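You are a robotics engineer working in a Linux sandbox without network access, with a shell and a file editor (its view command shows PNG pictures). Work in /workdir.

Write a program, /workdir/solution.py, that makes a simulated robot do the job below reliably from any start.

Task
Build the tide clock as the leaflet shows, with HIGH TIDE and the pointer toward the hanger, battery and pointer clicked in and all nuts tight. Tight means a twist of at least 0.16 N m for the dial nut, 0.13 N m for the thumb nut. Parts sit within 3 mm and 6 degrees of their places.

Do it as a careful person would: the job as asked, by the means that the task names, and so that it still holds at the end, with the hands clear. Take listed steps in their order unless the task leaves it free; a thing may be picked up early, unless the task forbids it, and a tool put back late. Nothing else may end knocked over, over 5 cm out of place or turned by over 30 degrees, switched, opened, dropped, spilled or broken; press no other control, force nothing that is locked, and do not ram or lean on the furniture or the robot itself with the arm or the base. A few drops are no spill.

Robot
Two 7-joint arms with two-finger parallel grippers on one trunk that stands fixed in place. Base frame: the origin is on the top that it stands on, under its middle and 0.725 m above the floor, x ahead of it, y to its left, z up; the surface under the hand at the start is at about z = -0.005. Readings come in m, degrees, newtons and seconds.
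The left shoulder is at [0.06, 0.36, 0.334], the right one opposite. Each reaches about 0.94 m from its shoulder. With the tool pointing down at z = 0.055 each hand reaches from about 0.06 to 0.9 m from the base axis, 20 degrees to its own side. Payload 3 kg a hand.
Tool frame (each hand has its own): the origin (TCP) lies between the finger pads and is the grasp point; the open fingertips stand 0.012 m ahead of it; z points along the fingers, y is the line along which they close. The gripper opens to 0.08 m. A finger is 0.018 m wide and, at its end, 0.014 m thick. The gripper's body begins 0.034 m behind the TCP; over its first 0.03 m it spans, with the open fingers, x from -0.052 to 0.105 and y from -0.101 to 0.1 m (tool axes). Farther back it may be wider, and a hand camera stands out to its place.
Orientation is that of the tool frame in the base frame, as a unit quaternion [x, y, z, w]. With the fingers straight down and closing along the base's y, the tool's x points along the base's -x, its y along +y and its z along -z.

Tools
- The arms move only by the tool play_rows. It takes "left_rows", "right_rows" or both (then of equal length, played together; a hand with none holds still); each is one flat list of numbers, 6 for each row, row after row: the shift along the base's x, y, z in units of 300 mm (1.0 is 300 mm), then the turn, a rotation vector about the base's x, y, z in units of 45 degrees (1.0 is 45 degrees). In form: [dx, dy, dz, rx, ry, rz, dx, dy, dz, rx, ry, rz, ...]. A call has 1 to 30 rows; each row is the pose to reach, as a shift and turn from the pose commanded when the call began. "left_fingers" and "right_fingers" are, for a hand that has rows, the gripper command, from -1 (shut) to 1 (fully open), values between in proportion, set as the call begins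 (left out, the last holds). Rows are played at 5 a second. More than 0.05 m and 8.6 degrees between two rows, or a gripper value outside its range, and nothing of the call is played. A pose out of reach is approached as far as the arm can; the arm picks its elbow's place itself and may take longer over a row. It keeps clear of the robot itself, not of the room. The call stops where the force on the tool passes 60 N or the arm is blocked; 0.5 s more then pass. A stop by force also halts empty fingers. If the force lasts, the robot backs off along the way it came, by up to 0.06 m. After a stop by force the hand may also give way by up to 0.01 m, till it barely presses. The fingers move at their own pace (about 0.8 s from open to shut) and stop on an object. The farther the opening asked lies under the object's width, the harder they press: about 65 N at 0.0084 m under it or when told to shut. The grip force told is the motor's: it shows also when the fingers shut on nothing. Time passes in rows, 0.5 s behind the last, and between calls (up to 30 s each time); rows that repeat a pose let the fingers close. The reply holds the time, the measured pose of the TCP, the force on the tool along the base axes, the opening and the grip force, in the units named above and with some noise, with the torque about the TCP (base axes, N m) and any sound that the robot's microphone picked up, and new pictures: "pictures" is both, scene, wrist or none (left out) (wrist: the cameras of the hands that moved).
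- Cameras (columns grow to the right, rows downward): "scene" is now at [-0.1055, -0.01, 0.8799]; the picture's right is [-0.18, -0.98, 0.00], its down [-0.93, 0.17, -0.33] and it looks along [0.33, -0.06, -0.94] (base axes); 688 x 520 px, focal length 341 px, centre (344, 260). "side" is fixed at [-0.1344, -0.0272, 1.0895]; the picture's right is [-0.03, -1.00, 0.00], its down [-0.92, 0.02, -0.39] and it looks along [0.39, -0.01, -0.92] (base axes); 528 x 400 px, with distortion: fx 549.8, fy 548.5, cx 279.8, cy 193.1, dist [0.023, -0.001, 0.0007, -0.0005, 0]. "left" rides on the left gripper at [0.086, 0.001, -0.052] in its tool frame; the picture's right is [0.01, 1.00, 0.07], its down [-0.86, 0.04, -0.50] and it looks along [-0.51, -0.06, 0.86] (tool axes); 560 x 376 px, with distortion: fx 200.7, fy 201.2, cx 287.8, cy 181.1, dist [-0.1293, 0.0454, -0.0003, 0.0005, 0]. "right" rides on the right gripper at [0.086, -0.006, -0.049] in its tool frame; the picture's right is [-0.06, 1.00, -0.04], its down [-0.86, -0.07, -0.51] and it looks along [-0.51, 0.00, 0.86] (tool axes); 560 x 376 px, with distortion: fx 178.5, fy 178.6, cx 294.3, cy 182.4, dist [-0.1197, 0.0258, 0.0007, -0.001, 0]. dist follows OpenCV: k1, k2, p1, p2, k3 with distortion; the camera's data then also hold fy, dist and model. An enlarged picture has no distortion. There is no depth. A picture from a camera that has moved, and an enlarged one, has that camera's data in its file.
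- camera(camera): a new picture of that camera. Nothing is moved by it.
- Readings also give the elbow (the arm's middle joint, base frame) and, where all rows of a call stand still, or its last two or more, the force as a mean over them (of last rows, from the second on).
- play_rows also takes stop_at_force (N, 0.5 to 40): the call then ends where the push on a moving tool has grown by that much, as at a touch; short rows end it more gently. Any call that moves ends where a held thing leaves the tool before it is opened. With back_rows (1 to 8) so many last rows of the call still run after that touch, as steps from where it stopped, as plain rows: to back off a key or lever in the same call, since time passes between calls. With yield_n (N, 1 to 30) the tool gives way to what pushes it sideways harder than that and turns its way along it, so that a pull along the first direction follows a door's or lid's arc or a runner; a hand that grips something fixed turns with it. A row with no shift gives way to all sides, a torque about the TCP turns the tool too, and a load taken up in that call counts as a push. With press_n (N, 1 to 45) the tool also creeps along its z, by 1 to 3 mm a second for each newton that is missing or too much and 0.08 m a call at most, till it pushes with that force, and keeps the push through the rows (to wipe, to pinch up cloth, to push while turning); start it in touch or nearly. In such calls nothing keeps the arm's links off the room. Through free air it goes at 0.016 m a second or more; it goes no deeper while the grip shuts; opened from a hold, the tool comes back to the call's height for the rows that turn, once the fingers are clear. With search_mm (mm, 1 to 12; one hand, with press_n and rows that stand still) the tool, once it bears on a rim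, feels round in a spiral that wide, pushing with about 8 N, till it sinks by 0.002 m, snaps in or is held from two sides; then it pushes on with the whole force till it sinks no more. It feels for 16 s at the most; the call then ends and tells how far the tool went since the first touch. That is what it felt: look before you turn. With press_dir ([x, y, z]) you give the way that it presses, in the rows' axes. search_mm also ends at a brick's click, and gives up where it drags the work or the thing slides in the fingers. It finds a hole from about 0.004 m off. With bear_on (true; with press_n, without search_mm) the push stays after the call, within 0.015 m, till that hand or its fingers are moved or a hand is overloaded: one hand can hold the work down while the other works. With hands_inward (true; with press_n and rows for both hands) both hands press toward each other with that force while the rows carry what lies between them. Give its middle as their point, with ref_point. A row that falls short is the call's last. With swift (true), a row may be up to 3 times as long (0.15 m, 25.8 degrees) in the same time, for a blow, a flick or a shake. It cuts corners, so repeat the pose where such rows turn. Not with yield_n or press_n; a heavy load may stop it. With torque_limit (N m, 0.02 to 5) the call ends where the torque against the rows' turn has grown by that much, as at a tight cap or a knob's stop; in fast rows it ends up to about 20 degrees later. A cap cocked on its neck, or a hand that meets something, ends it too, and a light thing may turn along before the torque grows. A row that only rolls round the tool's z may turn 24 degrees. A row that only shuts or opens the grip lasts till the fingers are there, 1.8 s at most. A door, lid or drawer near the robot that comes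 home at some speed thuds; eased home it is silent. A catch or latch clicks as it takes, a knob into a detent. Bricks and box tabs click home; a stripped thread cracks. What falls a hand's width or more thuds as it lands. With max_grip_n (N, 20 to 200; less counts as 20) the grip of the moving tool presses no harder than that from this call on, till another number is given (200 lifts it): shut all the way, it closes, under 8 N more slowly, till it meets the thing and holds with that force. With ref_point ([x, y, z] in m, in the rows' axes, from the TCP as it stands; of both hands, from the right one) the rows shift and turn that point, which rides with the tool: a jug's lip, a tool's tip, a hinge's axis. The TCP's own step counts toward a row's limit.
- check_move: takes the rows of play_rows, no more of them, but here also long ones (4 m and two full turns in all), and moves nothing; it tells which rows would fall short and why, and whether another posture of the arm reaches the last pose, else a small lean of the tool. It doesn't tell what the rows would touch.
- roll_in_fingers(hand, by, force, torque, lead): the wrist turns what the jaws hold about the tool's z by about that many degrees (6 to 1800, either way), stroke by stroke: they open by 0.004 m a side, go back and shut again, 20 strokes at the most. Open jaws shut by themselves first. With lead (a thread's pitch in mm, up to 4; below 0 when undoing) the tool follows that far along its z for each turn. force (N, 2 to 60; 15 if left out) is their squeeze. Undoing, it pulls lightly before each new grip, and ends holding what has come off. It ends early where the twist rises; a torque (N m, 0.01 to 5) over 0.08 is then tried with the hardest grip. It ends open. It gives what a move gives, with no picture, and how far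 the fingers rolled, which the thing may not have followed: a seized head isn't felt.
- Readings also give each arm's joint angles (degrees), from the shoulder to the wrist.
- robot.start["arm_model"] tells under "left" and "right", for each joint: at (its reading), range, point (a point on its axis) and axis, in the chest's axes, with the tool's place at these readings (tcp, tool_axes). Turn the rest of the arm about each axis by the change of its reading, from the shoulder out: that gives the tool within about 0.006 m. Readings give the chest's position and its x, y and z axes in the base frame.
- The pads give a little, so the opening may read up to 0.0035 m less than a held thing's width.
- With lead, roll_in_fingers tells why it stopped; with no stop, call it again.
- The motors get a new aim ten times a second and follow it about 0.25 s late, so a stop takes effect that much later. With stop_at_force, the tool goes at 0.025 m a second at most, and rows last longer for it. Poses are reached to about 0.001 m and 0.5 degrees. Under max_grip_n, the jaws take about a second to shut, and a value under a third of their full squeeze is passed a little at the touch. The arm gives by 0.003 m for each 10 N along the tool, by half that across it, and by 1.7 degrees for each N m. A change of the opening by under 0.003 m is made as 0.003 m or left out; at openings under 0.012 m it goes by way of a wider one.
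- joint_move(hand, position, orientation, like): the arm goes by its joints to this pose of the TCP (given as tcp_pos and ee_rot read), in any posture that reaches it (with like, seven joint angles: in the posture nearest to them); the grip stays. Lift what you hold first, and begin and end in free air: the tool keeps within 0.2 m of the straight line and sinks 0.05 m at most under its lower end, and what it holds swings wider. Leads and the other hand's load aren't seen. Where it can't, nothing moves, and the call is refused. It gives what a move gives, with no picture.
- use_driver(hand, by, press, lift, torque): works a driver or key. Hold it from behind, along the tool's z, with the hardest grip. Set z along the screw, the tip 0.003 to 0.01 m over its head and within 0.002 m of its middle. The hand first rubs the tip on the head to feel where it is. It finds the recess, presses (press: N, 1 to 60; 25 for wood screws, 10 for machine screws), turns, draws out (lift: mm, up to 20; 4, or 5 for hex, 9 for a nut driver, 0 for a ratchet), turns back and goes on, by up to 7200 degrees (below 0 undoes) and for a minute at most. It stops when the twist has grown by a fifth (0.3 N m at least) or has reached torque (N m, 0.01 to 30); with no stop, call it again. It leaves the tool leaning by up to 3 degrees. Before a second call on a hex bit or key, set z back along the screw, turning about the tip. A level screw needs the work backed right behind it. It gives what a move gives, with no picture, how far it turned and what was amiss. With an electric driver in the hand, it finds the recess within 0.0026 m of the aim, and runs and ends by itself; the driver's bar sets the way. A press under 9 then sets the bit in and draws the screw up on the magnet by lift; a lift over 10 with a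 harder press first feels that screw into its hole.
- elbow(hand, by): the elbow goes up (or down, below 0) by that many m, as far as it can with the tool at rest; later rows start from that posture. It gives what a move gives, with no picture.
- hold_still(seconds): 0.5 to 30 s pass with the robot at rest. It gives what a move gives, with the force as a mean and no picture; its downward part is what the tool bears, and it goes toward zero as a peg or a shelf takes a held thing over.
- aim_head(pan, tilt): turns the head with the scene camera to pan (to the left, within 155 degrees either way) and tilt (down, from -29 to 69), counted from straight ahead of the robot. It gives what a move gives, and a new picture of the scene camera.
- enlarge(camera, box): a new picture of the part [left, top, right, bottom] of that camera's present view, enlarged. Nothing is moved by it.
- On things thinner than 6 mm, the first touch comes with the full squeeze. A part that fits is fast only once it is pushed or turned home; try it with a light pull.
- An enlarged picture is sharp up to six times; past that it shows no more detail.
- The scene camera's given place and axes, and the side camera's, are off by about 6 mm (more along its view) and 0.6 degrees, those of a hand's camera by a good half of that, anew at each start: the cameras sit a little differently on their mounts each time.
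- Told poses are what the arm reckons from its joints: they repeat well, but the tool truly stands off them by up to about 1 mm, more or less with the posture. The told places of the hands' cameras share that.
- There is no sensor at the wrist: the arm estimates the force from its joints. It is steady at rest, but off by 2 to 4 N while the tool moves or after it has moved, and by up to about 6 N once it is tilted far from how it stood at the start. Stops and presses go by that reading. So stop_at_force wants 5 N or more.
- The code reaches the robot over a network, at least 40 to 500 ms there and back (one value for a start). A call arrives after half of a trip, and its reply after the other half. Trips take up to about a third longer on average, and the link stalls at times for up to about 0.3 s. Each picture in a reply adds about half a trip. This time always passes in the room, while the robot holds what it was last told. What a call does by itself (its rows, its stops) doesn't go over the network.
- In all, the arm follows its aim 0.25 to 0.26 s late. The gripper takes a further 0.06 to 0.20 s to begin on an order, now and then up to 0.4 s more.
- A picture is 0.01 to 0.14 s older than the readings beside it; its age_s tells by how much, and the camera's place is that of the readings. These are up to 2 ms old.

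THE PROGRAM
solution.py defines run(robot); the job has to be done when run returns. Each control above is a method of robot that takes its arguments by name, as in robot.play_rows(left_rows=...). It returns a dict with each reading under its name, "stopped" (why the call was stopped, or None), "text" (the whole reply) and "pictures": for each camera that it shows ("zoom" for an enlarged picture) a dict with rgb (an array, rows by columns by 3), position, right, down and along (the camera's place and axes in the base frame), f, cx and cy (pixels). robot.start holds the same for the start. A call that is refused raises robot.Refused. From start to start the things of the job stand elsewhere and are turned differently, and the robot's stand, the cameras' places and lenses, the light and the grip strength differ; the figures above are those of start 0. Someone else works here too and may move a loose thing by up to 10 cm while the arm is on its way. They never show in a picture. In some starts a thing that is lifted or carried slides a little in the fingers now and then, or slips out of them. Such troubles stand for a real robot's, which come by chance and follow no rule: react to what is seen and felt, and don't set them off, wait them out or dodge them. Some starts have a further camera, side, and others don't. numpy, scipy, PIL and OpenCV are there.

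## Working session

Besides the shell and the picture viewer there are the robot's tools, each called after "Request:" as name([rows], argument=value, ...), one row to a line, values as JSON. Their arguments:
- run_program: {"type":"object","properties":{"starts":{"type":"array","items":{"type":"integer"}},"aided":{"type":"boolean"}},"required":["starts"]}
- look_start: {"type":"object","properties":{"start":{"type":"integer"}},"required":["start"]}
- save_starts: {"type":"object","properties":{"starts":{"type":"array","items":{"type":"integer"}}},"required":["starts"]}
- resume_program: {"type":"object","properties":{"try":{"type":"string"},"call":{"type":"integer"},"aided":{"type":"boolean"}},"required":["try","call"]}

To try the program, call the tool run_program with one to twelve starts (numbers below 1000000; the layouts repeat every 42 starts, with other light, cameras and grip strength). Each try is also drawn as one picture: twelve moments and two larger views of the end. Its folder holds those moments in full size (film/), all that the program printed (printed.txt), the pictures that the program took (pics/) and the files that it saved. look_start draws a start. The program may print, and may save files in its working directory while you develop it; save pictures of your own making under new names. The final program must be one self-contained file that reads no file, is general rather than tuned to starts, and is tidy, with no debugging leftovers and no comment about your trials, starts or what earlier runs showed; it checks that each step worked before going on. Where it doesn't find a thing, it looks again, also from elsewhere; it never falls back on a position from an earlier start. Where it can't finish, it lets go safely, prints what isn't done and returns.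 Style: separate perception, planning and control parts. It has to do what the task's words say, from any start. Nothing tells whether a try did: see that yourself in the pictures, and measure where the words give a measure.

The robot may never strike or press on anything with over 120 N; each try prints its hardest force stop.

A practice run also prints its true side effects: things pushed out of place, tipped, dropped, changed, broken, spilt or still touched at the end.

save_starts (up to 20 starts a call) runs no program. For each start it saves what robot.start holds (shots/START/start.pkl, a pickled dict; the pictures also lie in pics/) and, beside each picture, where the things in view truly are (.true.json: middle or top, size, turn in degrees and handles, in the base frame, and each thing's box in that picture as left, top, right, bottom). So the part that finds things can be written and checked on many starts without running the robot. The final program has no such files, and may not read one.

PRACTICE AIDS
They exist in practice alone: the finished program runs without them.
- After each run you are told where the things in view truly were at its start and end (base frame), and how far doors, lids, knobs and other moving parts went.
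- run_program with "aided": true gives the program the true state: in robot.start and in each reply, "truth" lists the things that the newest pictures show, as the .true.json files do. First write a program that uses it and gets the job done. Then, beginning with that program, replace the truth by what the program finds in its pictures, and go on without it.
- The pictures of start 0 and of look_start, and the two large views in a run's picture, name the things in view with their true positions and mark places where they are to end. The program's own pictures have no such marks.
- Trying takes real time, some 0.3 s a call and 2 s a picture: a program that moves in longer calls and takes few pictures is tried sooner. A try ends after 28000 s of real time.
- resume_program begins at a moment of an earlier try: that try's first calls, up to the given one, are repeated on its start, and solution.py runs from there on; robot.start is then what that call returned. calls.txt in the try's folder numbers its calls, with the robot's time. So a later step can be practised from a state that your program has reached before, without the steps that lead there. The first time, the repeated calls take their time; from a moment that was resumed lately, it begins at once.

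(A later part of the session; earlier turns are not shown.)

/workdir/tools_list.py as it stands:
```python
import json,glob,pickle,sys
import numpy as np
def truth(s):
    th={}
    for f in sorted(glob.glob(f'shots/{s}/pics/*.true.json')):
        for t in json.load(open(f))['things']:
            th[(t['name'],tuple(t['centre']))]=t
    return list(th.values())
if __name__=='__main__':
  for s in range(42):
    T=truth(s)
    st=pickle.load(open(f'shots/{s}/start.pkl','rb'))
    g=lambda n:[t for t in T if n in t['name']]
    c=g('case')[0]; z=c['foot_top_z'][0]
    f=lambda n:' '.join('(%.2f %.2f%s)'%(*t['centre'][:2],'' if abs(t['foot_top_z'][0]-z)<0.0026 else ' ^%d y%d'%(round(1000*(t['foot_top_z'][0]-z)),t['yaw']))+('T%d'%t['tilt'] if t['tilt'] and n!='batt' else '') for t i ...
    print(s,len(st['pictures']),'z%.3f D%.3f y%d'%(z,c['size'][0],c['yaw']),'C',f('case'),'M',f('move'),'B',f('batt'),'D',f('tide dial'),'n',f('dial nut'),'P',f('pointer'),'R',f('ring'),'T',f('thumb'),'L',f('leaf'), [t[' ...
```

```bash
cd /workdir; Q=1 W=330 ./lf 038_start10 600 680 | tail -70
```

```text
614  689   . check right right : row 18, 19, 20, 21, 22, 23, 24 (row 18: meet the robot's body; short by 0.009 m and 0.0 degrees; no clear posture reaches the last pose from here; it does with the tool turned by [7.0, 24.0, -17.0] degrees about the b
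615  689   . check right right : row 18, 19, 20, 21, 22, 23, 24 (row 18: meet the robot's body; short by 0.005 m and 3.0 degrees; no clear posture reaches the last pose from here; it does with the tool turned by [7.0, 24.0, -17.0] degrees about the b
616  689   . check right right : row 25, 26, 27, 28, 29, 30 (row 25: meet the robot's body; short by 0.006 m and 0.0 degrees; no clear posture reaches the last pose from here; it does with the tool turned by [7.0, 24.0, -17.0] degrees about the base 
617  689   . check right right : row 17, 18, 19, 20, 21, 22, 23, 24 (row 17: meet the robot's body; short by 0.031 m and 0.0 degrees; no clear posture reaches the last pose from here; it does with the tool turned by [7.0, 24.0, -17.0] degrees about t
618  689   . check right right : row 21, 22, 23, 24, 25, 26, 27, 28 (row 21: meet the robot's body; short by 0.031 m and 0.0 degrees; no clear posture reaches the last pose from here; it does with the tool turned by [7.0, 24.0, -17.0] degrees about t
619  689   . check right right : row 7, 8, 9, 10, 11, 12, 13 (row 7: meet the robot's body; short by 0.003 m and 1.0 degrees; no clear posture reaches the last pose from here; it does with the tool turned by [-9.0, 2.0, 12.0] degrees about the base a
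620  689   . check right right : row 11, 12, 13, 14, 15, 16, 17 (row 11: meet the robot's body; short by 0.004 m and 0.0 degrees; no clear posture reaches the last pose from here; it does with the tool turned by [-9.0, 2.0, 12.0] degrees about the ba
621  689   . check right right : row 7, 8, 9, 10, 11, 12, 13, 14, 15 (row 7: meet the robot's body; short by 0.003 m and 1.0 degrees; no clear posture reaches the last pose from here; it does with the tool turned by [-9.0, 2.0, 12.0] degrees about th
622  689   . check right right : row 11, 12, 13, 14, 15, 16, 17 (row 11: meet the robot's body; short by 0.003 m and 1.0 degrees; no clear posture reaches the last pose from here; it does with the tool turned by [-9.0, 2.0, 12.0] degrees about the ba
623  689   . check right right : row 25, 26, 27, 28, 29 (row 25: meet the robot's body; short by 0.006 m and 0.0 degrees; no clear posture reaches the last pose from here; it does with the tool turned by [-9.0, 2.0, 12.0] degrees about the base axes)
624  689   . check right right : row 10, 11, 12, 13, 14, 15, 16, 17 (row 10: meet the robot's body; short by 0.027 m and 0.0 degrees; no clear posture reaches the last pose from here; it does with the tool turned by [-9.0, 2.0, 12.0] degrees about th
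625  689   . check right ok
626  694   . r 3 [269.8 -473.5 210.3] F [1.1 1.4 -0.3] Tz 0.08 w22.2 q [-14, -29, -16, 164, -6, 71, 0] 
627  695   . joint r 0 [286.0 -466.1 246.1] F [0.2 0.2 0.4] Tz 0.0 w22.2 q [-48, -35, 22, 161, 12, 76, -18] 
628  697   . joint r 0 [347.8 -424.3 387.7] F [0.2 0.5 -1.0] Tz -0.06 w22.2 q [-14, -41, 0, 146, 3, 86, -5] 
629  698   . joint r 0 [400.0 -360.0 530.0] F [-0.3 0.0 -1.4] Tz 0.0 w22.2 q [0, -38, 0, 125, 0, 93, 0] 
630  698   . check left left : row 26, 27, 28 (row 26: meet the robot's body; short by 0.028 m and 0.0 degrees; ALT)
631  698   . check left left : row 26, 27 (row 26: meet the robot's body; short by 0.028 m and 0.0 degrees; ALT)
632  698   . check left left : row 26, 27 (row 26: meet the robot's body; short by 0.029 m and 0.0 degrees; ALT)
633  698   . check left left : row 26, 27 (row 26: meet the robot's body; short by 0.029 m and 0.0 degrees; ALT)
634  698   . check left left : row 26, 27 (row 26: meet the robot's body; short by 0.028 m and 0.0 degrees; ALT)
635  698   . check left left : row 27, 28, 29 (row 27: meet the robot's body; short by 0.028 m and 0.0 degrees; ALT)
636  698   . check left left : row 24, 25, 26, 27, 28, 29, 30 (row 24: meet the robot's body; short by 0.007 m and 0.0 degrees; no clear posture reaches the last pose from here)
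637  698   . check left left : row 25, 26, 27, 28, 29 (row 25: meet the robot's body; short by 0.009 m and 0.0 degrees; no clear posture reaches the last pose from here)
638  698   . check left left : row 23, 24, 25, 26, 27, 28, 29 (row 23: meet the robot's body; short by 0.03 m and 0.0 degrees; no clear posture reaches the last pose from here)
639  698   . check left left : row 24, 25, 26, 27, 28, 29 (row 24: meet the robot's body; short by 0.009 m and 0.0 degrees; no clear posture reaches the last pose from here)
640  698   . check left left : row 23, 24, 25, 26, 27, 28, 29 (row 23: meet the robot's body; short by 0.027 m and 0.0 degrees; no clear posture reaches the last pose from here)
641  698   . check left left : row 25, 26, 27, 28, 29, 30 (row 25: meet the robot's body; short by 0.027 m and 0.0 degrees; no clear posture reaches the last pose from here)
641  698 >> study  thumb nut   real1130
642  698   . check right ok
643  703   . r 12 [220.0 -359.4 92.9] F [3.2 0.2 1.5] Tz 0.17 w22.2 q [0, 0, 0, 166, 0, 62, 0] 
644  706   . r 3 [220.3 -359.3 38.9] F [2.8 1.9 2.6] Tz 0.28 w22.2 q [0, 13, 0, 164, 0, 51, 0] 
645  706   find_again True thumb nut [173.7 -358.7 -3.4] yaw0.0 sc0.88 ERR[0.7 0.3 0.6]
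646  706   . check right right : row 6, 7, 8 (row 6: meet the robot's body; short by 0.029 m and 0.0 degrees; ALT)
647  706   . check right right : row 7, 8, 9 (row 7: meet the robot's body; short by 0.029 m and 0.0 degrees; ALT)
648  706   . check right right : row 7, 8, 9 (row 7: meet the robot's body; short by 0.029 m and 0.0 degrees; ALT)
649  706   . check right right : row 7, 8, 9 (row 7: meet the robot's body; short by 0.029 m and 0.0 degrees; ALT)
650  706   . check right right : row 7, 8, 9 (row 7: meet the robot's body; short by 0.029 m and 0.0 degrees; ALT)
651  706   . check right right : row 25, 26, 27 (row 25: meet the robot's body; short by 0.029 m and 0.0 degrees; ALT)
652  706   . check right right : row 7, 8, 9, 10, 11, 12, 13 (row 7: meet the robot's body; short by 0.004 m and 2.0 degrees; no clear posture reaches the last pose from here; it does with the tool turned by [7.0, 24.0, -17.0] degrees about the base 
653  706   . check right right : row 8, 9, 10, 11, 12, 13, 14 (row 8: meet the robot's body; short by 0.005 m and 0.0 degrees; no clear posture reaches the last pose from here; it does with the tool turned by [7.0, 24.0, -17.0] degrees about the base
654  706   . check right right : row 5, 6, 7, 8, 9, 10, 11, 12, 13, 14 (row 5: meet the robot's body; short by 0.0 m and 3.0 degrees; no clear posture reaches the last pose from here; it does with the tool turned by [7.0, 24.0, -17.0] degrees about t
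655  706   . check right right : row 7, 8, 9, 10, 11, 12, 13, 14 (row 7: meet the robot's body; short by 0.004 m and 2.0 degrees; no clear posture reaches the last pose from here; it does with the tool turned by [7.0, 24.0, -17.0] degrees about the b
656  706   . check right right : row 8, 9, 10, 11, 12, 13, 14 (row 8: meet the robot's body; short by 0.004 m and 2.0 degrees; no clear posture reaches the last pose from here; it does with the tool turned by [7.0, 24.0, -17.0] degrees about the base
657  706   . check right right : row 24, 25, 26, 27, 28, 29, 30 (row 24: meet the robot's body; short by 0.005 m and 0.0 degrees; no clear posture reaches the last pose from here; it does with the tool turned by [7.0, 24.0, -17.0] degrees about the b
658  706   . check right right : row 8, 9, 10, 11, 12, 13 (row 8: meet the robot's body; short by 0.032 m and 1.0 degrees; no clear posture reaches the last pose from here; it does with the tool turned by [-9.0, 2.0, 12.0] degrees about the base axes
659  706   . check right right : row 9, 10, 11, 12, 13, 14 (row 9: meet the robot's body; short by 0.031 m and 0.0 degrees; no clear posture reaches the last pose from here; it does with the tool turned by [-9.0, 2.0, 12.0] degrees about the base axe
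660  706   . check right right : row 7, 8, 9, 10, 11, 12, 13, 14 (row 7: meet the robot's body; short by 0.0 m and 4.0 degrees; no clear posture reaches the last pose from here; it does with the tool turned by [-9.0, 2.0, 12.0] degrees about the base
661  706   . check right right : row 9, 10, 11, 12, 13, 14 (row 9: meet the robot's body; short by 0.037 m and 1.0 degrees; no clear posture reaches the last pose from here; it does with the tool turned by [-9.0, 2.0, 12.0] degrees about the base axe
662  706   . check right right : row 9, 10, 11, 12, 13, 14 (row 9: meet the robot's body; short by 0.032 m and 1.0 degrees; no clear posture reaches the last pose from here; it does with the tool turned by [-9.0, 2.0, 12.0] degrees about the base axe
663  706   . check right right : row 24, 25, 26, 27, 28, 29, 30 (row 24: meet the robot's body; short by 0.004 m and 0.0 degrees; no clear posture reaches the last pose from here; it does with the tool turned by [-9.0, 2.0, 12.0] degrees about the ba
664  706   . check right ok
665  711   . r 5 [268.3 -359.5 211.9] F [1.1 1.8 0.2] Tz 0.22 w22.2 q [0, -27, 0, 163, 0, 78, 0] 
666  712   . joint r 0 [335.0 -359.2 371.2] F [0.7 1.1 0.8] Tz 0.09 w22.2 q [0, -40, 0, 147, 0, 90, 0] 
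667  714   . joint r 0 [400.1 -360.2 530.5] F [-0.9 0.0 -0.4] Tz -0.05 w22.2 q [0, -38, 0, 125, 0, 93, 0] 
668  714   . check left left : row 26, 27, 28 (row 26: meet the robot's body; short by 0.028 m and 0.0 degrees; ALT)
669  714   . check left left : row 26, 27 (row 26: meet the robot's body; short by 0.028 m and 0.0 degrees; ALT)
670  714   . check left left : row 26, 27 (row 26: meet the robot's body; short by 0.029 m and 0.0 degrees; ALT)
671  714   . check left left : row 26, 27 (row 26: meet the robot's body; short by 0.029 m and 0.0 degrees; ALT)
672  714   . check left left : row 26, 27 (row 26: meet the robot's body; short by 0.028 m and 0.0 degrees; ALT)
673  714   . check left left : row 27, 28, 29 (row 27: meet the robot's body; short by 0.028 m and 0.0 degrees; ALT)
674  714   . check left left : row 24, 25, 26, 27, 28, 29, 30 (row 24: meet the robot's body; short by 0.005 m and 0.0 degrees; no clear posture reaches the last pose from here)
675  714   . check left left : row 25, 26, 27, 28, 29 (row 25: meet the robot's body; short by 0.008 m and 0.0 degrees; no clear posture reaches the last pose from here)
676  714   . check left left : row 23, 24, 25, 26, 27, 28, 29 (row 23: meet the robot's body; short by 0.03 m and 0.0 degrees; no clear posture reaches the last pose from here)
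677  714   . check left left : row 24, 25, 26, 27, 28, 29 (row 24: meet the robot's body; short by 0.008 m and 0.0 degrees; no clear posture reaches the last pose from here)
678  714   . check left left : row 23, 24, 25, 26, 27, 28, 29 (row 23: meet the robot's body; short by 0.026 m and 0.0 degrees; no clear posture reaches the last pose from here)
679  714   . check left left : row 25, 26, 27, 28, 29, 30 (row 25: meet the robot's body; short by 0.026 m and 0.0 degrees; no clear posture reaches the last pose from here)
679  714 PRINT Setback: no hand can get at the thumb nut
679  714 >> free_hands  real1154
679  714 >> survey  real1154
```

```bash
cd /workdir; cat src/c_models.py; ls runs/038_start10 | head -30; ls runs/038_start10/film
```

```text
ORIGIN = Pose(np.zeros(3))
SIDES = (-1, 1)
STUD_X = 69.0


def draw_case(rim=("warm", 33)):
    """The case; rim is the colour and the height of whatever lies uppermost on its rim."""
    shape = Shape().tube(55.8, 78, 0, 33).tube(55.8, 80, 0, 31).tube(0, 80, 0, 6).box((-12, 78, 0), (12, 122, 6.5))
    shape.circle(80, 31, 72).circle(55.8, 33, 72)
    shape.circle(3.6, 6.7, 12, (0, 110), telling=True).line((-11, 122, 6.7), (11, 122, 6.7), 6, telling=True)
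    for a in SIDES:
        stud = (a * STUD_X, 0)
        shape.rod((*stud, 36), (*stud, 64), 2.95, 14, telling=True).circle(2.05, 66, 10, stud).tube(0, 2.6, 33, 65.5, stud)
        shape.line((a * 12, 82, 6.7), (a * 12, 121, 6.7), 12, telling=True)
        for b, edge in itertools.product(SIDES, (29.5, 32.5)):
            shape.line((a * 17, b * edge - 4, 10.7), (a * 28.5, b * edge - 4, 10.7), 3)
            shape.line((a * edge, b * 17 - 4, 10.7), (a * edge, b * 28.5 - 4, 10.7), 3)
    return (shape.paint(rim[0], around(60, rim[1]), around(76, rim[1])).paint("table", around(100, 15, 16))
            .paint("not table", around(35, 33)).paint("brass", lattice((-8, 8), (98, 107, 117), 6.7))
            .paint("not table", lattice((-8, 8), (98, 107, 117), 6.7)))


def draw_movement():
    shape = Shape().box((-28.3, -32.3, 0), (28.3, 24.3, 10.4))
    shape.tube(0, 7.8, 0, 26.3).rod((0, 0, 12), (0, 0, 25), 8.1, 6).circle(8.1, 26.3, 24)
    shape.tube(0, 3.7, 0, 37.2).rod((0, 0, 27), (0, 0, 37), 4, 10, telling=True).circle(4, 26.4, 16, telling=True)
    shape.tube(0, 1.7, 0, 47).rod((0, 0, 39), (0, 0, 47), 2, 8, telling=True).circle(2, 38.5, 12, telling=True)
    for a in SIDES:
        for z in (0.3, 10.5):
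            shape.line((a * 28.6, -31, z), (a * 28.6, 23, z), 14).line((-27, a * 28.6 - 4, z), (27, a * 28.6 - 4, z), 14)
        shape.box((a * 26, -26.8, 10), (a * 28.3, -15.2, 19.9))
        for x in (25.8, 28.5):
            shape.line((a * x, -26, 20), (a * x, -16, 20), 6)
        for b in SIDES:
            shape.line((a * 26.2, b * 6 - 21, 20), (a * 27.8, b * 6 - 21, 20), 2)
            shape.box((a * 14, b * 7.4 - 21, 10), (a * 20, b * 10.3 - 21, 18))
    return (shape.paint("dark", around(21, 10)).paint("table", around(50, 5, 16))
            .paint("dark", lattice((-23, 23), (-29, 21), 10))
            .paint("not dark", lattice((-35, 35), (-8, 12), 5), lattice((-16, 16), (-40, 31), 5))
            .paint("brass", around(3, 31, 8)).paint("bright", lattice((-27, 27), (-24, -21, -18), 19.5)))


def draw_battery():
    shape = Shape().barrel(7, -24.8, 24.8, 7).rod((-24, 0, 7), (24, 0, 7), 7, 24)
    for x in (-25, 11, 25):
        shape.hoop(7, (x, 0, 7), 28)
    return (shape.paint("blue", around(3.5, 7, 6)).paint("table", around(34, 7))
            .paint("blue", lattice((-21, -14, -7, 6), (-4, 4), 7)).paint("not blue", lattice((-32, 19), (-3, 3), 7))
            .paint("not table", lattice((17, 20), (-3, 0, 3), 7)))


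def draw_dial():
    shape = Shape().tube(60, 63, 0, 12).tube(4.2, 63, 0, 3)
    shape.circle(63, 12, 72).circle(60, 12, 72).circle(63, 0, 36).circle(4.2, 3, 16)
    for a in SIDES:
        shape.line((a * 7, 0, 3), (a * 46, 0, 3), 14, telling=True)
    half = lattice((-36, -24, 24, 36), (3, 16, 21), 3)
    return (shape.paint("pale", around(30, 6), around(55, 9)).paint("table", around(74, 6, 16))
            .paint("cream", half).paint("sky", half * (1, -1, 1)))


def draw_nut(radius, face, height, hole, colour):
    shape = Shape().tube(hole, radius - 0.5, 0, height - 0.5).rod((0, 0, 1), (0, 0, height - 1.5), radius, 8)
    shape.circle(face, height, 36).circle(hole, height, 24).circle(radius, 0.3, 24)
    return shape.paint(colour, around((hole + face) / 2, height)).paint("table", around(radius + 7, height / 2, 16))


def draw_tipped_nut(radius, face, height, hole, colour):
    """A nut that lies on its side, along x."""
    half, z = height / 2, 0.93 * radius
    shape = Shape().barrel(radius, 0.2 - half, half - 0.2, z).rod((1 - half, 0, z), (half - 1, 0, z), radius, 8)
    for a in SIDES:
        shape.hoop(face, (a * half, 0, z), 36).hoop(hole, (a * half, 0, z), 16)
    return shape.paint(colour, around(half - 1, z + 2)).paint("table", around(radius + 7, z, 16))


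def draw_blade(lie):
    """The edges of the pointer, with its drawing placed at a pose."""
    outline = [(-3, -18, 3, -18, 4)]
    for a in SIDES:
        outline += [(a * 3, 8, a * 3, 35.7, 10), (a * 3, 35.7, 0, 52, 6), (a * 2.7, -7, a * 4, -18, 4)]
    shape = Shape().rod(lie.apply(UP), lie.apply(6 * UP), 6.5, 8).ball(6.5, lie.apply(6.9 * UP)[2], 32)
    for (x, y, to_x, to_y, count), z in itertools.product(outline, (0.1, 1.7)):
        shape.line(lie.apply((x, y, z)), lie.apply((to_x, to_y, z)), count)
    return (shape.paint("dark", around(3.5, 5, 6)).paint("not dark", around(14, 5, 16))
            .paint("dark", lie.apply(lattice(0, (-14, 14, 22, 30, 38), 1)))
            .paint("not dark", lattice((-7, 7), (20, 30, 40), 1) + lie.p * (1, 0, 0.4), lie.apply(lattice(0, (-26, -34), 1))))


def draw_pointer():
    shape = draw_blade(ORIGIN).circle(6.5, 0.2, 24).tube(0, 6.2, 0, 8).tube(0, 5, 0, 10.5).tube(0, 2, 0, 12.7)
    return shape.box((-2.7, -17.7, 0.2), (2.7, 36, 1.5)).box((-0.3, 36, 0.2), (0.3, 50, 1.5))


def draw_tipped_pointer(side):
    """The pointer as it lies on its tip and the side of its hub, with its cap toward +x or -x."""
    shape = draw_blade(Pose(vec(-6.9 * side, 0, 6.3), turn((-6.5, 0, 0)) @ turn((0, 90 * side, 0))))
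    shape.hoop(6.5, (-6.7 * side, 0, 6.3), 24).barrel(6.5, -6.7 * side, 3 * side, 6.3)
    return shape.box((-6.7 * side, -17.7, 3), (-5.4 * side, 36, 5))


def draw_ring():
    shape = Shape().tube(58.2, 77.8, 11, 18.9).tube(56.1, 79.8, 11, 16.8).tube(64, 79.8, 0, 16.8)
    shape.circle(79.9, 16.8, 72).circle(78, 19, 36).circle(79.9, 0, 36)
    shape.circle(56, 16.9, 72).circle(58, 19, 36).circle(56, 11, 36)
    for a in SIDES:
        shape.circle(3.4, 19, 16, (a * STUD_X, 0), telling=True)
    return (shape.paint("brass", around(59, 18), around(76, 18)).paint("table", around(92, 10, 16))
            .paint("table", around(44, 15)).paint("not brass", lattice((-STUD_X, STUD_X), (-1, 1), 19)))


def draw_rest():
    """The little cradle in which the battery or the pointer may lie, along x."""
    shape = Shape().box((-14, -15, 0), (14, 15, 6))
    for a in SIDES:
        shape.box((-14, a * 6.7, 6), (14, a * 12, 9))
        shape.line((a * 14, -14, 6), (a * 14, 14, 6), 10).line((a * 14, -14, 0.3), (a * 14, 14, 0.3), 10)
        for y, z in ((15, 0.3), (15, 6), (12, 9), (6.7, 9)):
            shape.line((-13, a * y, z), (13, a * y, z), 10)
    return (shape.paint("warm", around(10, 8)).paint("table", around(27, 4, 16))
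            .paint("warm", lattice((-12, 0, 12), (-10, 10), 9)).paint("table", lattice((-10, 0, 10), (-20, 20), 4)))


def draw_leaflet():
    """A board that leans back along +y."""
    shape = Shape()
    corners = [(-210, -96, 2), (210, -96, 2), (210, 92, 265), (-210, 92, 265)]
    for a, b in zip(corners, corners[1:] + corners[:1]):
        shape.line(a, b, 40)
    for share in np.arange(1, 21) / 20:
        shape.box((-209, 188 * share - 94, 0), (209, 97, 263 * share))
    xs = np.linspace(-195, 195, 9)
    return (shape.paint("not table", lattice(xs, -88, 12), lattice((-195, 195), -70, 38))
            .paint("table", lattice(xs, -110, 0)).paint("table", lattice((-226, 226), (-85, -70), 20)))


def draw_post():
    """The post that carries the head."""
    return Shape().tube(0, 50, -15, 55).box((-65, -24, 92), (66, 24, 124)).tube(0, 28, 0, 380, (-20, 0))


def draw_trunk():
    """The post and the feet of the arms, as far as they hide the table."""
    shape = draw_post().box((0, -34, 88), (76, 34, 122))
    for a in SIDES:
        shape.box((-100, a * 270, 0), (80, a * 450, 50))
        shape.tube(0, 72, 0, 140, (60, a * 360)).tube(0, 58, 0, 380, (60, a * 360))
    return shape


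def draw_plates():
    """The thin plates on which the arms stand."""
    return Shape().box((-100, 270, -15), (160, 450, 0)).box((-100, -270, -15), (160, -450, 0))


def draw_column():
    """The room round an arm's foot and shoulder that the robot keeps its hands out of."""
    shape = Shape().tube(0, 97, -15, 95).tube(0, 81, 0, 146).tube(0, 66, 0, 400)
    for y in (-86, -43, 43, 86):
        shape.tube(0, 54, 290, 390, (0, y))
    return shape


def draw_walls(depth, width):
    """The walls behind and beside a table, about the table's middle."""
    shape = Shape().box((depth / 2, -2000, -100), (2000, 2000, 2000))
    for a in SIDES:
        shape.box((-2000, a * (width / 2 + 140), -100), (2000, a * 2000, 2000))
    return shape


@lru_cache(maxsize=None)
def draw_fingers(opening):
    """The fingers in the tool frame, at an opening in whole millimetres."""
    shape, half = Shape(), opening / 2
    for a in SIDES:
        shape.box((-9, a * half, -9), (9, a * (half + 14), 12))
        shape.box((-10, a * (half + 6), -21), (10, a * (half + 22), -9))
        shape.box((-10.5, a * (half + 12), -34), (10.5, a * (half + 31), -21))
    return shape


def draw_palm():
    """The gripper's body with its camera, in the tool frame."""
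    return (Shape().box((-22, -102, -100), (22, 102, -34)).box((-32, -102, -100), (32, 102, -60))
            .box((-53, -45, -110), (-22, 45, -50)).box((22, -24, -100), (110, 24, -42)))


@dataclass(frozen=True)
class Grip:
    """A way to hold a part, in its drawing: the spot between the fingertips, the width there, and the tool's turn.

    A part that lies on its side is turned by righting about its y axis before it is let go, and so falls on its feet.
    """
    spot: tuple
    width: float
    yaw: float
    cost: float = 0.0
    pitch: float = 0.0
    righting: float = 0.0


def grips_all_round(tips, width):
    return [Grip((0, 0, tips), width, yaw) for yaw in range(0, 360, 15)]


def grips_on_wall(radius, tips, width):
    """Grips across a round wall; those far from the studs are best."""
    return [Grip((*(radius * heading(angle))[:2], tips), width, angle + 90 * a, 0.6 * abs(heading(angle)[0]))
            for angle in range(0, 360, 15) for a in SIDES]


@dataclass(eq=False)
class Kind:
    """A kind of thing. It looks the same after a turn by symmetry (0 if it is round), and lies at one of the heights.

    The grips are fit for putting it into the clock, the spare grips only for moving it about the table.
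    The tipped kinds are the other ways in which it may come to lie after a fall.
    """
    name: str
    shape: Shape
    symmetry: float
    grips: list = field(default_factory=list)
    spare_grips: list = field(default_factory=list)
    heights: tuple = (0,)
    tipped: list = field(default_factory=list)


def tipped_kind(name, shape, symmetry, foot, width, side=1):
    """A part on its side with its foot at x = -side * foot, and the grip that stands it up."""
    grip = Grip((side * (17.3 - foot), 0, 1.5), width, 90 - 90 * side, pitch=-10, righting=-60 * side)
    return Kind(name, shape, symmetry, spare_grips=[grip])


def nut_kind(name, drawing, tips, width):
    tipped = tipped_kind(name, draw_tipped_nut(*drawing), 180, drawing[2] / 2 + 2, width)
    return Kind(name, draw_nut(*drawing), 0, grips_all_round(tips, width), tipped=[tipped])


@dataclass(eq=False)
class Thing:
    """One thing of a kind, where it was last seen, and how sure that sighting was."""
    kind: Kind
    body: Body
    score: float = 1.0

    @property
    def lie(self):
        """The kind that tells how the thing looks and is held, the way it lies now."""
        return next((kind for kind in self.kind.tipped if kind.shape is self.body.shape), self.kind)


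@dataclass(eq=False)
class Seat:
    """Where a part belongs, in the case's drawing.

    On its way down its foot may first meet something at the height entry. Below the height inside it has found
    its way in, and it comes to rest at about landing, from where it is pressed or screwed home.
    A part on the shaft follows the movement's play in the case. It is put in turned by lead, if a nut will drag it back.
    """
    name: str
    kind: Kind
    place: tuple
    entry: float
    inside: float
    landing: float
    on_shaft: bool = False
    lead: float = 0.0


REST_FLOOR = 6.0
CASE = Kind("case", draw_case(), 360)
RING = Kind("ring", draw_ring(), 180, grips_on_wall(67.5, 4.5, 23.6))
DIAL = Kind("dial", draw_dial(), 360, grips_on_wall(61.5, 5, 3))
MOVEMENT = Kind("movement", draw_movement(), 360, grips_all_round(28, 8))
BATTERY = Kind("battery", draw_battery(), 360, [Grip((18.8 * a, 0, 4), 14, yaw) for a in SIDES for yaw in (0, 180)],
               [Grip((0, 0, 4), 50 if yaw % 180 else 14, yaw) for yaw in range(0, 360, 90)], (0, REST_FLOOR))
POINTER = Kind("pointer", draw_pointer(), 360, [Grip((0, 0, 4), 12.5, yaw) for yaw in (90, 270)],
               grips_all_round(4, 12.5), (0, REST_FLOOR),
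               [tipped_kind("pointer", draw_tipped_pointer(side), 360, 6.9, 12.5, side) for side in SIDES])
THUMB_NUT = nut_kind("thumb nut", (10.3, 9.8, 13, 3.25, "brass"), 6, 20)
DIAL_NUT = nut_kind("dial nut", (9.2, 8.45, 8.5, 4.28, "steel"), 2.5, 17.5)
REST = Kind("rest", draw_rest(), 180)
NUTS = (DIAL_NUT, THUMB_NUT)
KINDS = (RING, DIAL, MOVEMENT, BATTERY, POINTER, THUMB_NUT, DIAL_NUT, REST)

SEATS = (
    Seat("movement", MOVEMENT, (0, 0, 6), 10.7, 8.7, 6.5),
    Seat("battery", BATTERY, (0, -21, 17.4), 27, 25, 22, on_shaft=True),
    Seat("dial", DIAL, (0, 0, 33), 54, 38, 33, on_shaft=True, lead=1.5),
    Seat("dial nut", DIAL_NUT, (0, 0, 36), 54, 47, 41.5, on_shaft=True),
    Seat("pointer", POINTER, (0, 0, 46.2), 54, 51, 47, on_shaft=True),
    Seat("ring", RING, (0, 0, 34), 66, 39, 34),
    Seat("first thumb nut", THUMB_NUT, (STUD_X, 0, 53), 66, 64.5, 58.5),
    Seat("second thumb nut", THUMB_NUT, (-STUD_X, 0, 53), 66, 64.5, 58.5),
)
RIM_HEIGHT, PLAY = 33.0, 1.2
LEAFLET = draw_leaflet()
TABLE_SIZE = (0.83, 1.25)
NOMINAL_LEVEL = -0.005
PALM = draw_palm()
POST, TRUNK, PLATES = (Body(draw(), ORIGIN) for draw in (draw_post, draw_trunk, draw_plates))
SHOULDERS = {"left": vec(0.06, 0.36, 0.334), "right": vec(0.06, -0.36, 0.334)}
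COLUMNS = {hand: Body(draw_column(), Pose(SHOULDERS[hand]).at_height(0)) for hand in HANDS}


calls.txt
film
film.png
log.txt
ov
ov_021_calibrate.jpg
ov_021_find_again.jpg
ov_024_calibrate.jpg
ov_024_find_again.jpg
ov_027_calibrate.jpg
ov_027_find_again.jpg
ov_030_calibrate.jpg
ov_030_find_again.jpg
ov_037_calibrate.jpg
ov_042_find_again.jpg
ov_042_triangulate.jpg
ov_048_triangulate.jpg
ov_055_track_clock.jpg
ov_056_line_up.jpg
ov_058_line_up.jpg
ov_067_find_again.jpg
ov_068_track_clock.jpg
ov_069_inspect.jpg
ov_074_find_again.jpg
ov_074_triangulate.jpg
ov_080_triangulate.jpg
ov_087_track_clock.jpg
ov_088_line_up.jpg
ov_090_line_up.jpg
ov_106_find_again.jpg
00_0s.png
01_45s.png
02_71s.png
03_105s.png
04_149s.png
05_206s.png
06_253s.png
07_356s.png
08_490s.png
09_640s.png
10_711s.png
11_819s.png
```

View /workdir/runs/038_start10/film.png

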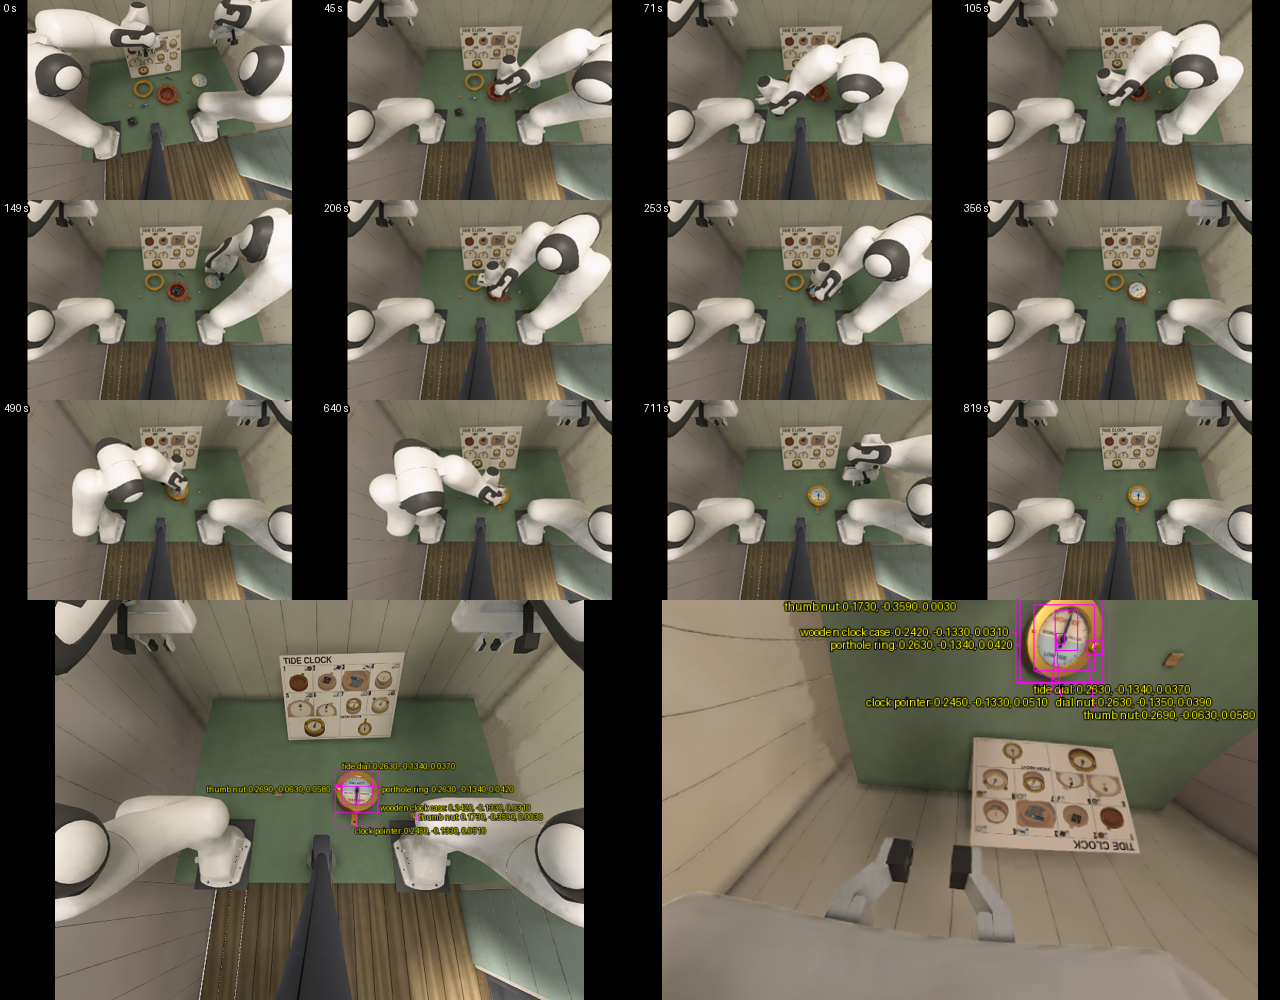

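```bash
cd /workdir; for r in 036_start10 037_start10; do echo $r; ./lg $r | grep "move \|seen thumb" | head -12; done; cat dev/tp.py dev/lib.py
```

```text
036_start10
 17   11   seen thumb nut [319.8 -326.0 -5.0] yaw0.0 sc0.88 ERR[-0.2 -10.0 -1.0]
 41   65   move right clock [ 0  0 28] 45 pitch 0.0 cost0.14
 71   96   move right clock [-18.8   0.    4. ] 0 pitch 0.0 cost1.09
 87  110   seen thumb nut [318.8 -315.0 -3.0] yaw0.0 sc0.88 ERR[-1.2 1.0 1.0]
 93  126   move right clock [18.8  0.   4. ] 0 pitch 0.0 cost1.12
135  176   move right clock [ -0.  -61.5   5. ] 180 pitch 0.0 cost0.09
167  215   move right clock [0.  0.  2.5] 180 pitch 0.0 cost0.93
216  268   seen thumb nut [318.8 -315.0 -3.0] yaw0.0 sc0.88 ERR[-1.2 1.0 1.0]
269  338   seen thumb nut [318.8 -314.9 -3.0] yaw0.0 sc0.88 ERR[-1.2 1.1 1.0]
340  403   seen thumb nut [318.9 -314.9 -3.0] yaw0.0 sc0.88 ERR[-1.1 1.1 1.0]
037_start10
 18   11   seen thumb nut [319.8 -325.9 -5.0] yaw0.0 sc0.88 ERR[-0.2 -9.9 -1.0]
 44   70   move right clock [ 0  0 28] 45 pitch 0.0 cost0.60
from lib import *
import time
os.chdir('/workdir'); sys.path.insert(0,'.')
from tools_list import truth
def mkroom(s):
    st=pickle.load(open(f'shots/{s}/start.pkl','rb')); TT=truth(s)
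    T=[Thing(*truebody(t,SC[s])) for t in TT if 'leaf' not in t['name']]
    c=[t for t in T if t.kind is CASE][0]; z=c.body.pose.p[2]
    for k,p in {0:(.129,-.449),32:(.152,-.492)}.items():
        if k==s: T.append(Thing(DIAL_NUT,Body(DIAL_NUT.shape,Pose.upright((*p,z)),SC[s])))
    room=Room(find_table(View(st['pictures']['scene'],np.zeros(6)),z)); room.size=SC[s]
    lf=[t for t in TT if 'leaf' in t['name']][0]
    room.leaflet=Body(LEAFLET,Pose.upright((*lf['centre'][:2],z),lf['yaw']),lf['size'][0]/0.42)
    room.clock=c; room.loose=[t for t in T if t is not c]; return room
if __name__=='__main__':
  for s in map(int,sys.argv[1:]) if sys.argv[1:] else range(42):
    room=mkroom(s); out=[]; t0=time.time()
    for seat in SEATS:
        th=[t for t in room.loose if t.kind is seat.kind]
        if th:
            M=sorted(moves_into_clock(room,th[0],seat),key=lambda m:m.cost); tag=seat.name[:2] if seat.kind is not DIAL_NUT else 'nut'
            txt='%s%.1f'%(M[0].hand[0],M[0].cost) if M else '-'
            if not M or M[0].cost>3:
                m=next(itertools.chain(moves_to_fetch(room,th[0],seat),moves_to_make_room(room,th[0],seat)),None); txt+='[%s p%d %.1f%s]'%(m.hand[0],m.grip.pitch,m.cost,'' if m.thing is th[0] else m.thing.kind.name) if m else '[NONE]'
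            room.loose.remove(th[0])
        room.build_in(seat,room.seated(seat))
        if seat.kind in(DIAL_NUT,THUMB_NUT):
            b=room.seated(seat); p=b.pose.at_height(b.top+.006).p; r=[np.ptp(stroke_range(room,h,p,0.03)) for h in HANDS]
            if min(r)<270: txt+='(%d,%d)'%tuple(r)
        out.append(tag+':'+txt)
    print(s,' '.join(out),'%.0fs'%(time.time()-t0))
import glob,json,sys,os
_src=''.join(open(f).read() for f in sorted(glob.glob('/workdir/src/*.py')))
open('/tmp/_all.py','w').write(_src)
exec(compile(_src,'/tmp/_all.py','exec'))
from PIL import Image
np.set_printoptions(precision=4,suppress=True,linewidth=160)
def loadpic(f):
    p=json.load(open(f.replace('.png','.json'))); p['rgb']=np.array(Image.open(f).convert('RGB')); return p
def LV(run,n,err=np.zeros(6)):
    return View(loadpic(glob.glob(f'/workdir/runs/{run:03d}_*/pics/{n:03d}_zoom.png')[0]),err)
def overlay(body,view,screens=(),k=2,reach=0.3,crop=True):
    im=cv2.resize(view.rgb,None,fx=k,fy=k,interpolation=cv2.INTER_CUBIC)
    P=[]
    for b in (body if isinstance(body,list) else [body]):
        t=Trace(b,view,screens)
        if not len(t.index): continue
        o,w=t.nearest_edges(reach*MM)
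        for p,q in zip(t.pixels,w):
            c=((p+0.5)*k-0.5); P.append(c)
            cv2.circle(im,(int(c[0]*16),int(c[1]*16)),20,(0,255,0) if q>0.4 else (255,0,255),-1,cv2.LINE_AA,4)
    if crop and P:
        P=np.array(P);a=np.maximum(P.min(0)-30,0).astype(int);b=(P.max(0)+30).astype(int)
        im=im[a[1]:b[1],a[0]:b[0]]
    return im
def sheet(ims,out='/tmp/m1.png',cols=3,cell=(560,420),labels=None):
    rows=(len(ims)+cols-1)//cols
    M=np.zeros((rows*cell[1],cols*cell[0],3),np.uint8)
    for i,im in enumerate(ims):
        f=min(cell[0]/im.shape[1],cell[1]/im.shape[0]); im=cv2.resize(im,(int(im.shape[1]*f),int(im.shape[0]*f)),interpolation=cv2.INTER_AREA if f<1 else cv2.INTER_CUBIC)
        if labels: cv2.putText(im,str(labels[i]),(3,14),0,0.5,(255,255,0),1,cv2.LINE_AA)
        y,x=(i//cols)*cell[1],(i%cols)*cell[0]; M[y:y+im.shape[0],x:x+im.shape[1]]=im
    Image.fromarray(M).save(out)
def refine_shape(make,params,sets,fixed=(),reach=(0.8,0.5,0.4,0.3,0.3),free=freedom(0.01,0.003,0,5),prior=1.0):
    """sets: list of [body, views, screens]; solves the drawing's dimensions together with the poses"""
    from scipy.optimize import least_squares
    names=[k for k in params if k not in fixed]; params=dict(params); p0=dict(params)
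    act=np.flatnonzero(free)
    for r in reach:
        sh=make(**params); obs=[]
        for i,S in enumerate(sets):
            S[0]=Body(sh,S[0].pose,S[0].size)
            for v in S[1]:
                t=Trace(S[0],v,S[2] if len(S)>2 else ())
                if not len(t.index): continue
                o,w=t.nearest_edges(r*MM); obs.append((i,t,o,w))
        def unpack(x):
            P=dict(params); P.update({k:params[k]+x[j] for j,k in enumerate(names)})
            sh=make(**P); B=[]
            for i,S in enumerate(sets):
                st=np.zeros(7); st[act]=x[len(names)+i*len(act):][:len(act)]*free[act]*0.1
                B.append(Body(sh,S[0].pose,S[0].size).nudged(st))
            return P,B
        def res(x):
            P,B=unpack(x); out=[np.array([(P[k]-p0[k])/prior for k in names]),x[len(names):]*0.1]
            for i,t,o,w in obs:
                b=B[i]; px=t.view.project(b.to_room(b.shape.outline(b.to_drawing(t.view.pose.p))[t.index]))
                out.append((((px-t.pixels)*t.across).sum(1)-o)*np.sqrt(w))
            return np.concatenate(out)
        sol=least_squares(res,np.zeros(len(names)+len(sets)*len(act)),loss='soft_l1',f_scale=0.5,max_nfev=8,diff_step=None)
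        params,B=unpack(sol.x)
        for S,b in zip(sets,B): S[0]=b
    print({k:round(float(v),2) for k,v in params.items()},'trust %.2f'%np.concatenate([o[3] for o in obs]).mean(),'rms %.2f'%np.sqrt(np.mean(sol.fun**2)))
    return params
import pickle
NAMES={'wooden clock case':(CASE,-21),'clock movement':(MOVEMENT,4),'tide dial':(DIAL,0),'porthole ring':(RING,0),'clock battery':(BATTERY,0),'dial nut':(DIAL_NUT,0),'clock pointer':(POINTER,-17),'thumb nut':(THUMB_NUT,0)}
SC=np.load('/workdir/dev/scales.npy')
def truebody(t,s):
    k,o=NAMES[t['name']]; p=vec(*t['centre'])+heading(t['yaw']+90)*o*s*MM
    p[2]=t['centre'][2]-0.007*s if k is BATTERY else t['foot_top_z'][0]
    return k,Body(k.shape,Pose.upright(p,t['yaw']),s)
def zooms(d): return [View(loadpic(f),np.zeros(6)) for f in sorted(glob.glob(d+'/pics/*zoom.png'))]
```

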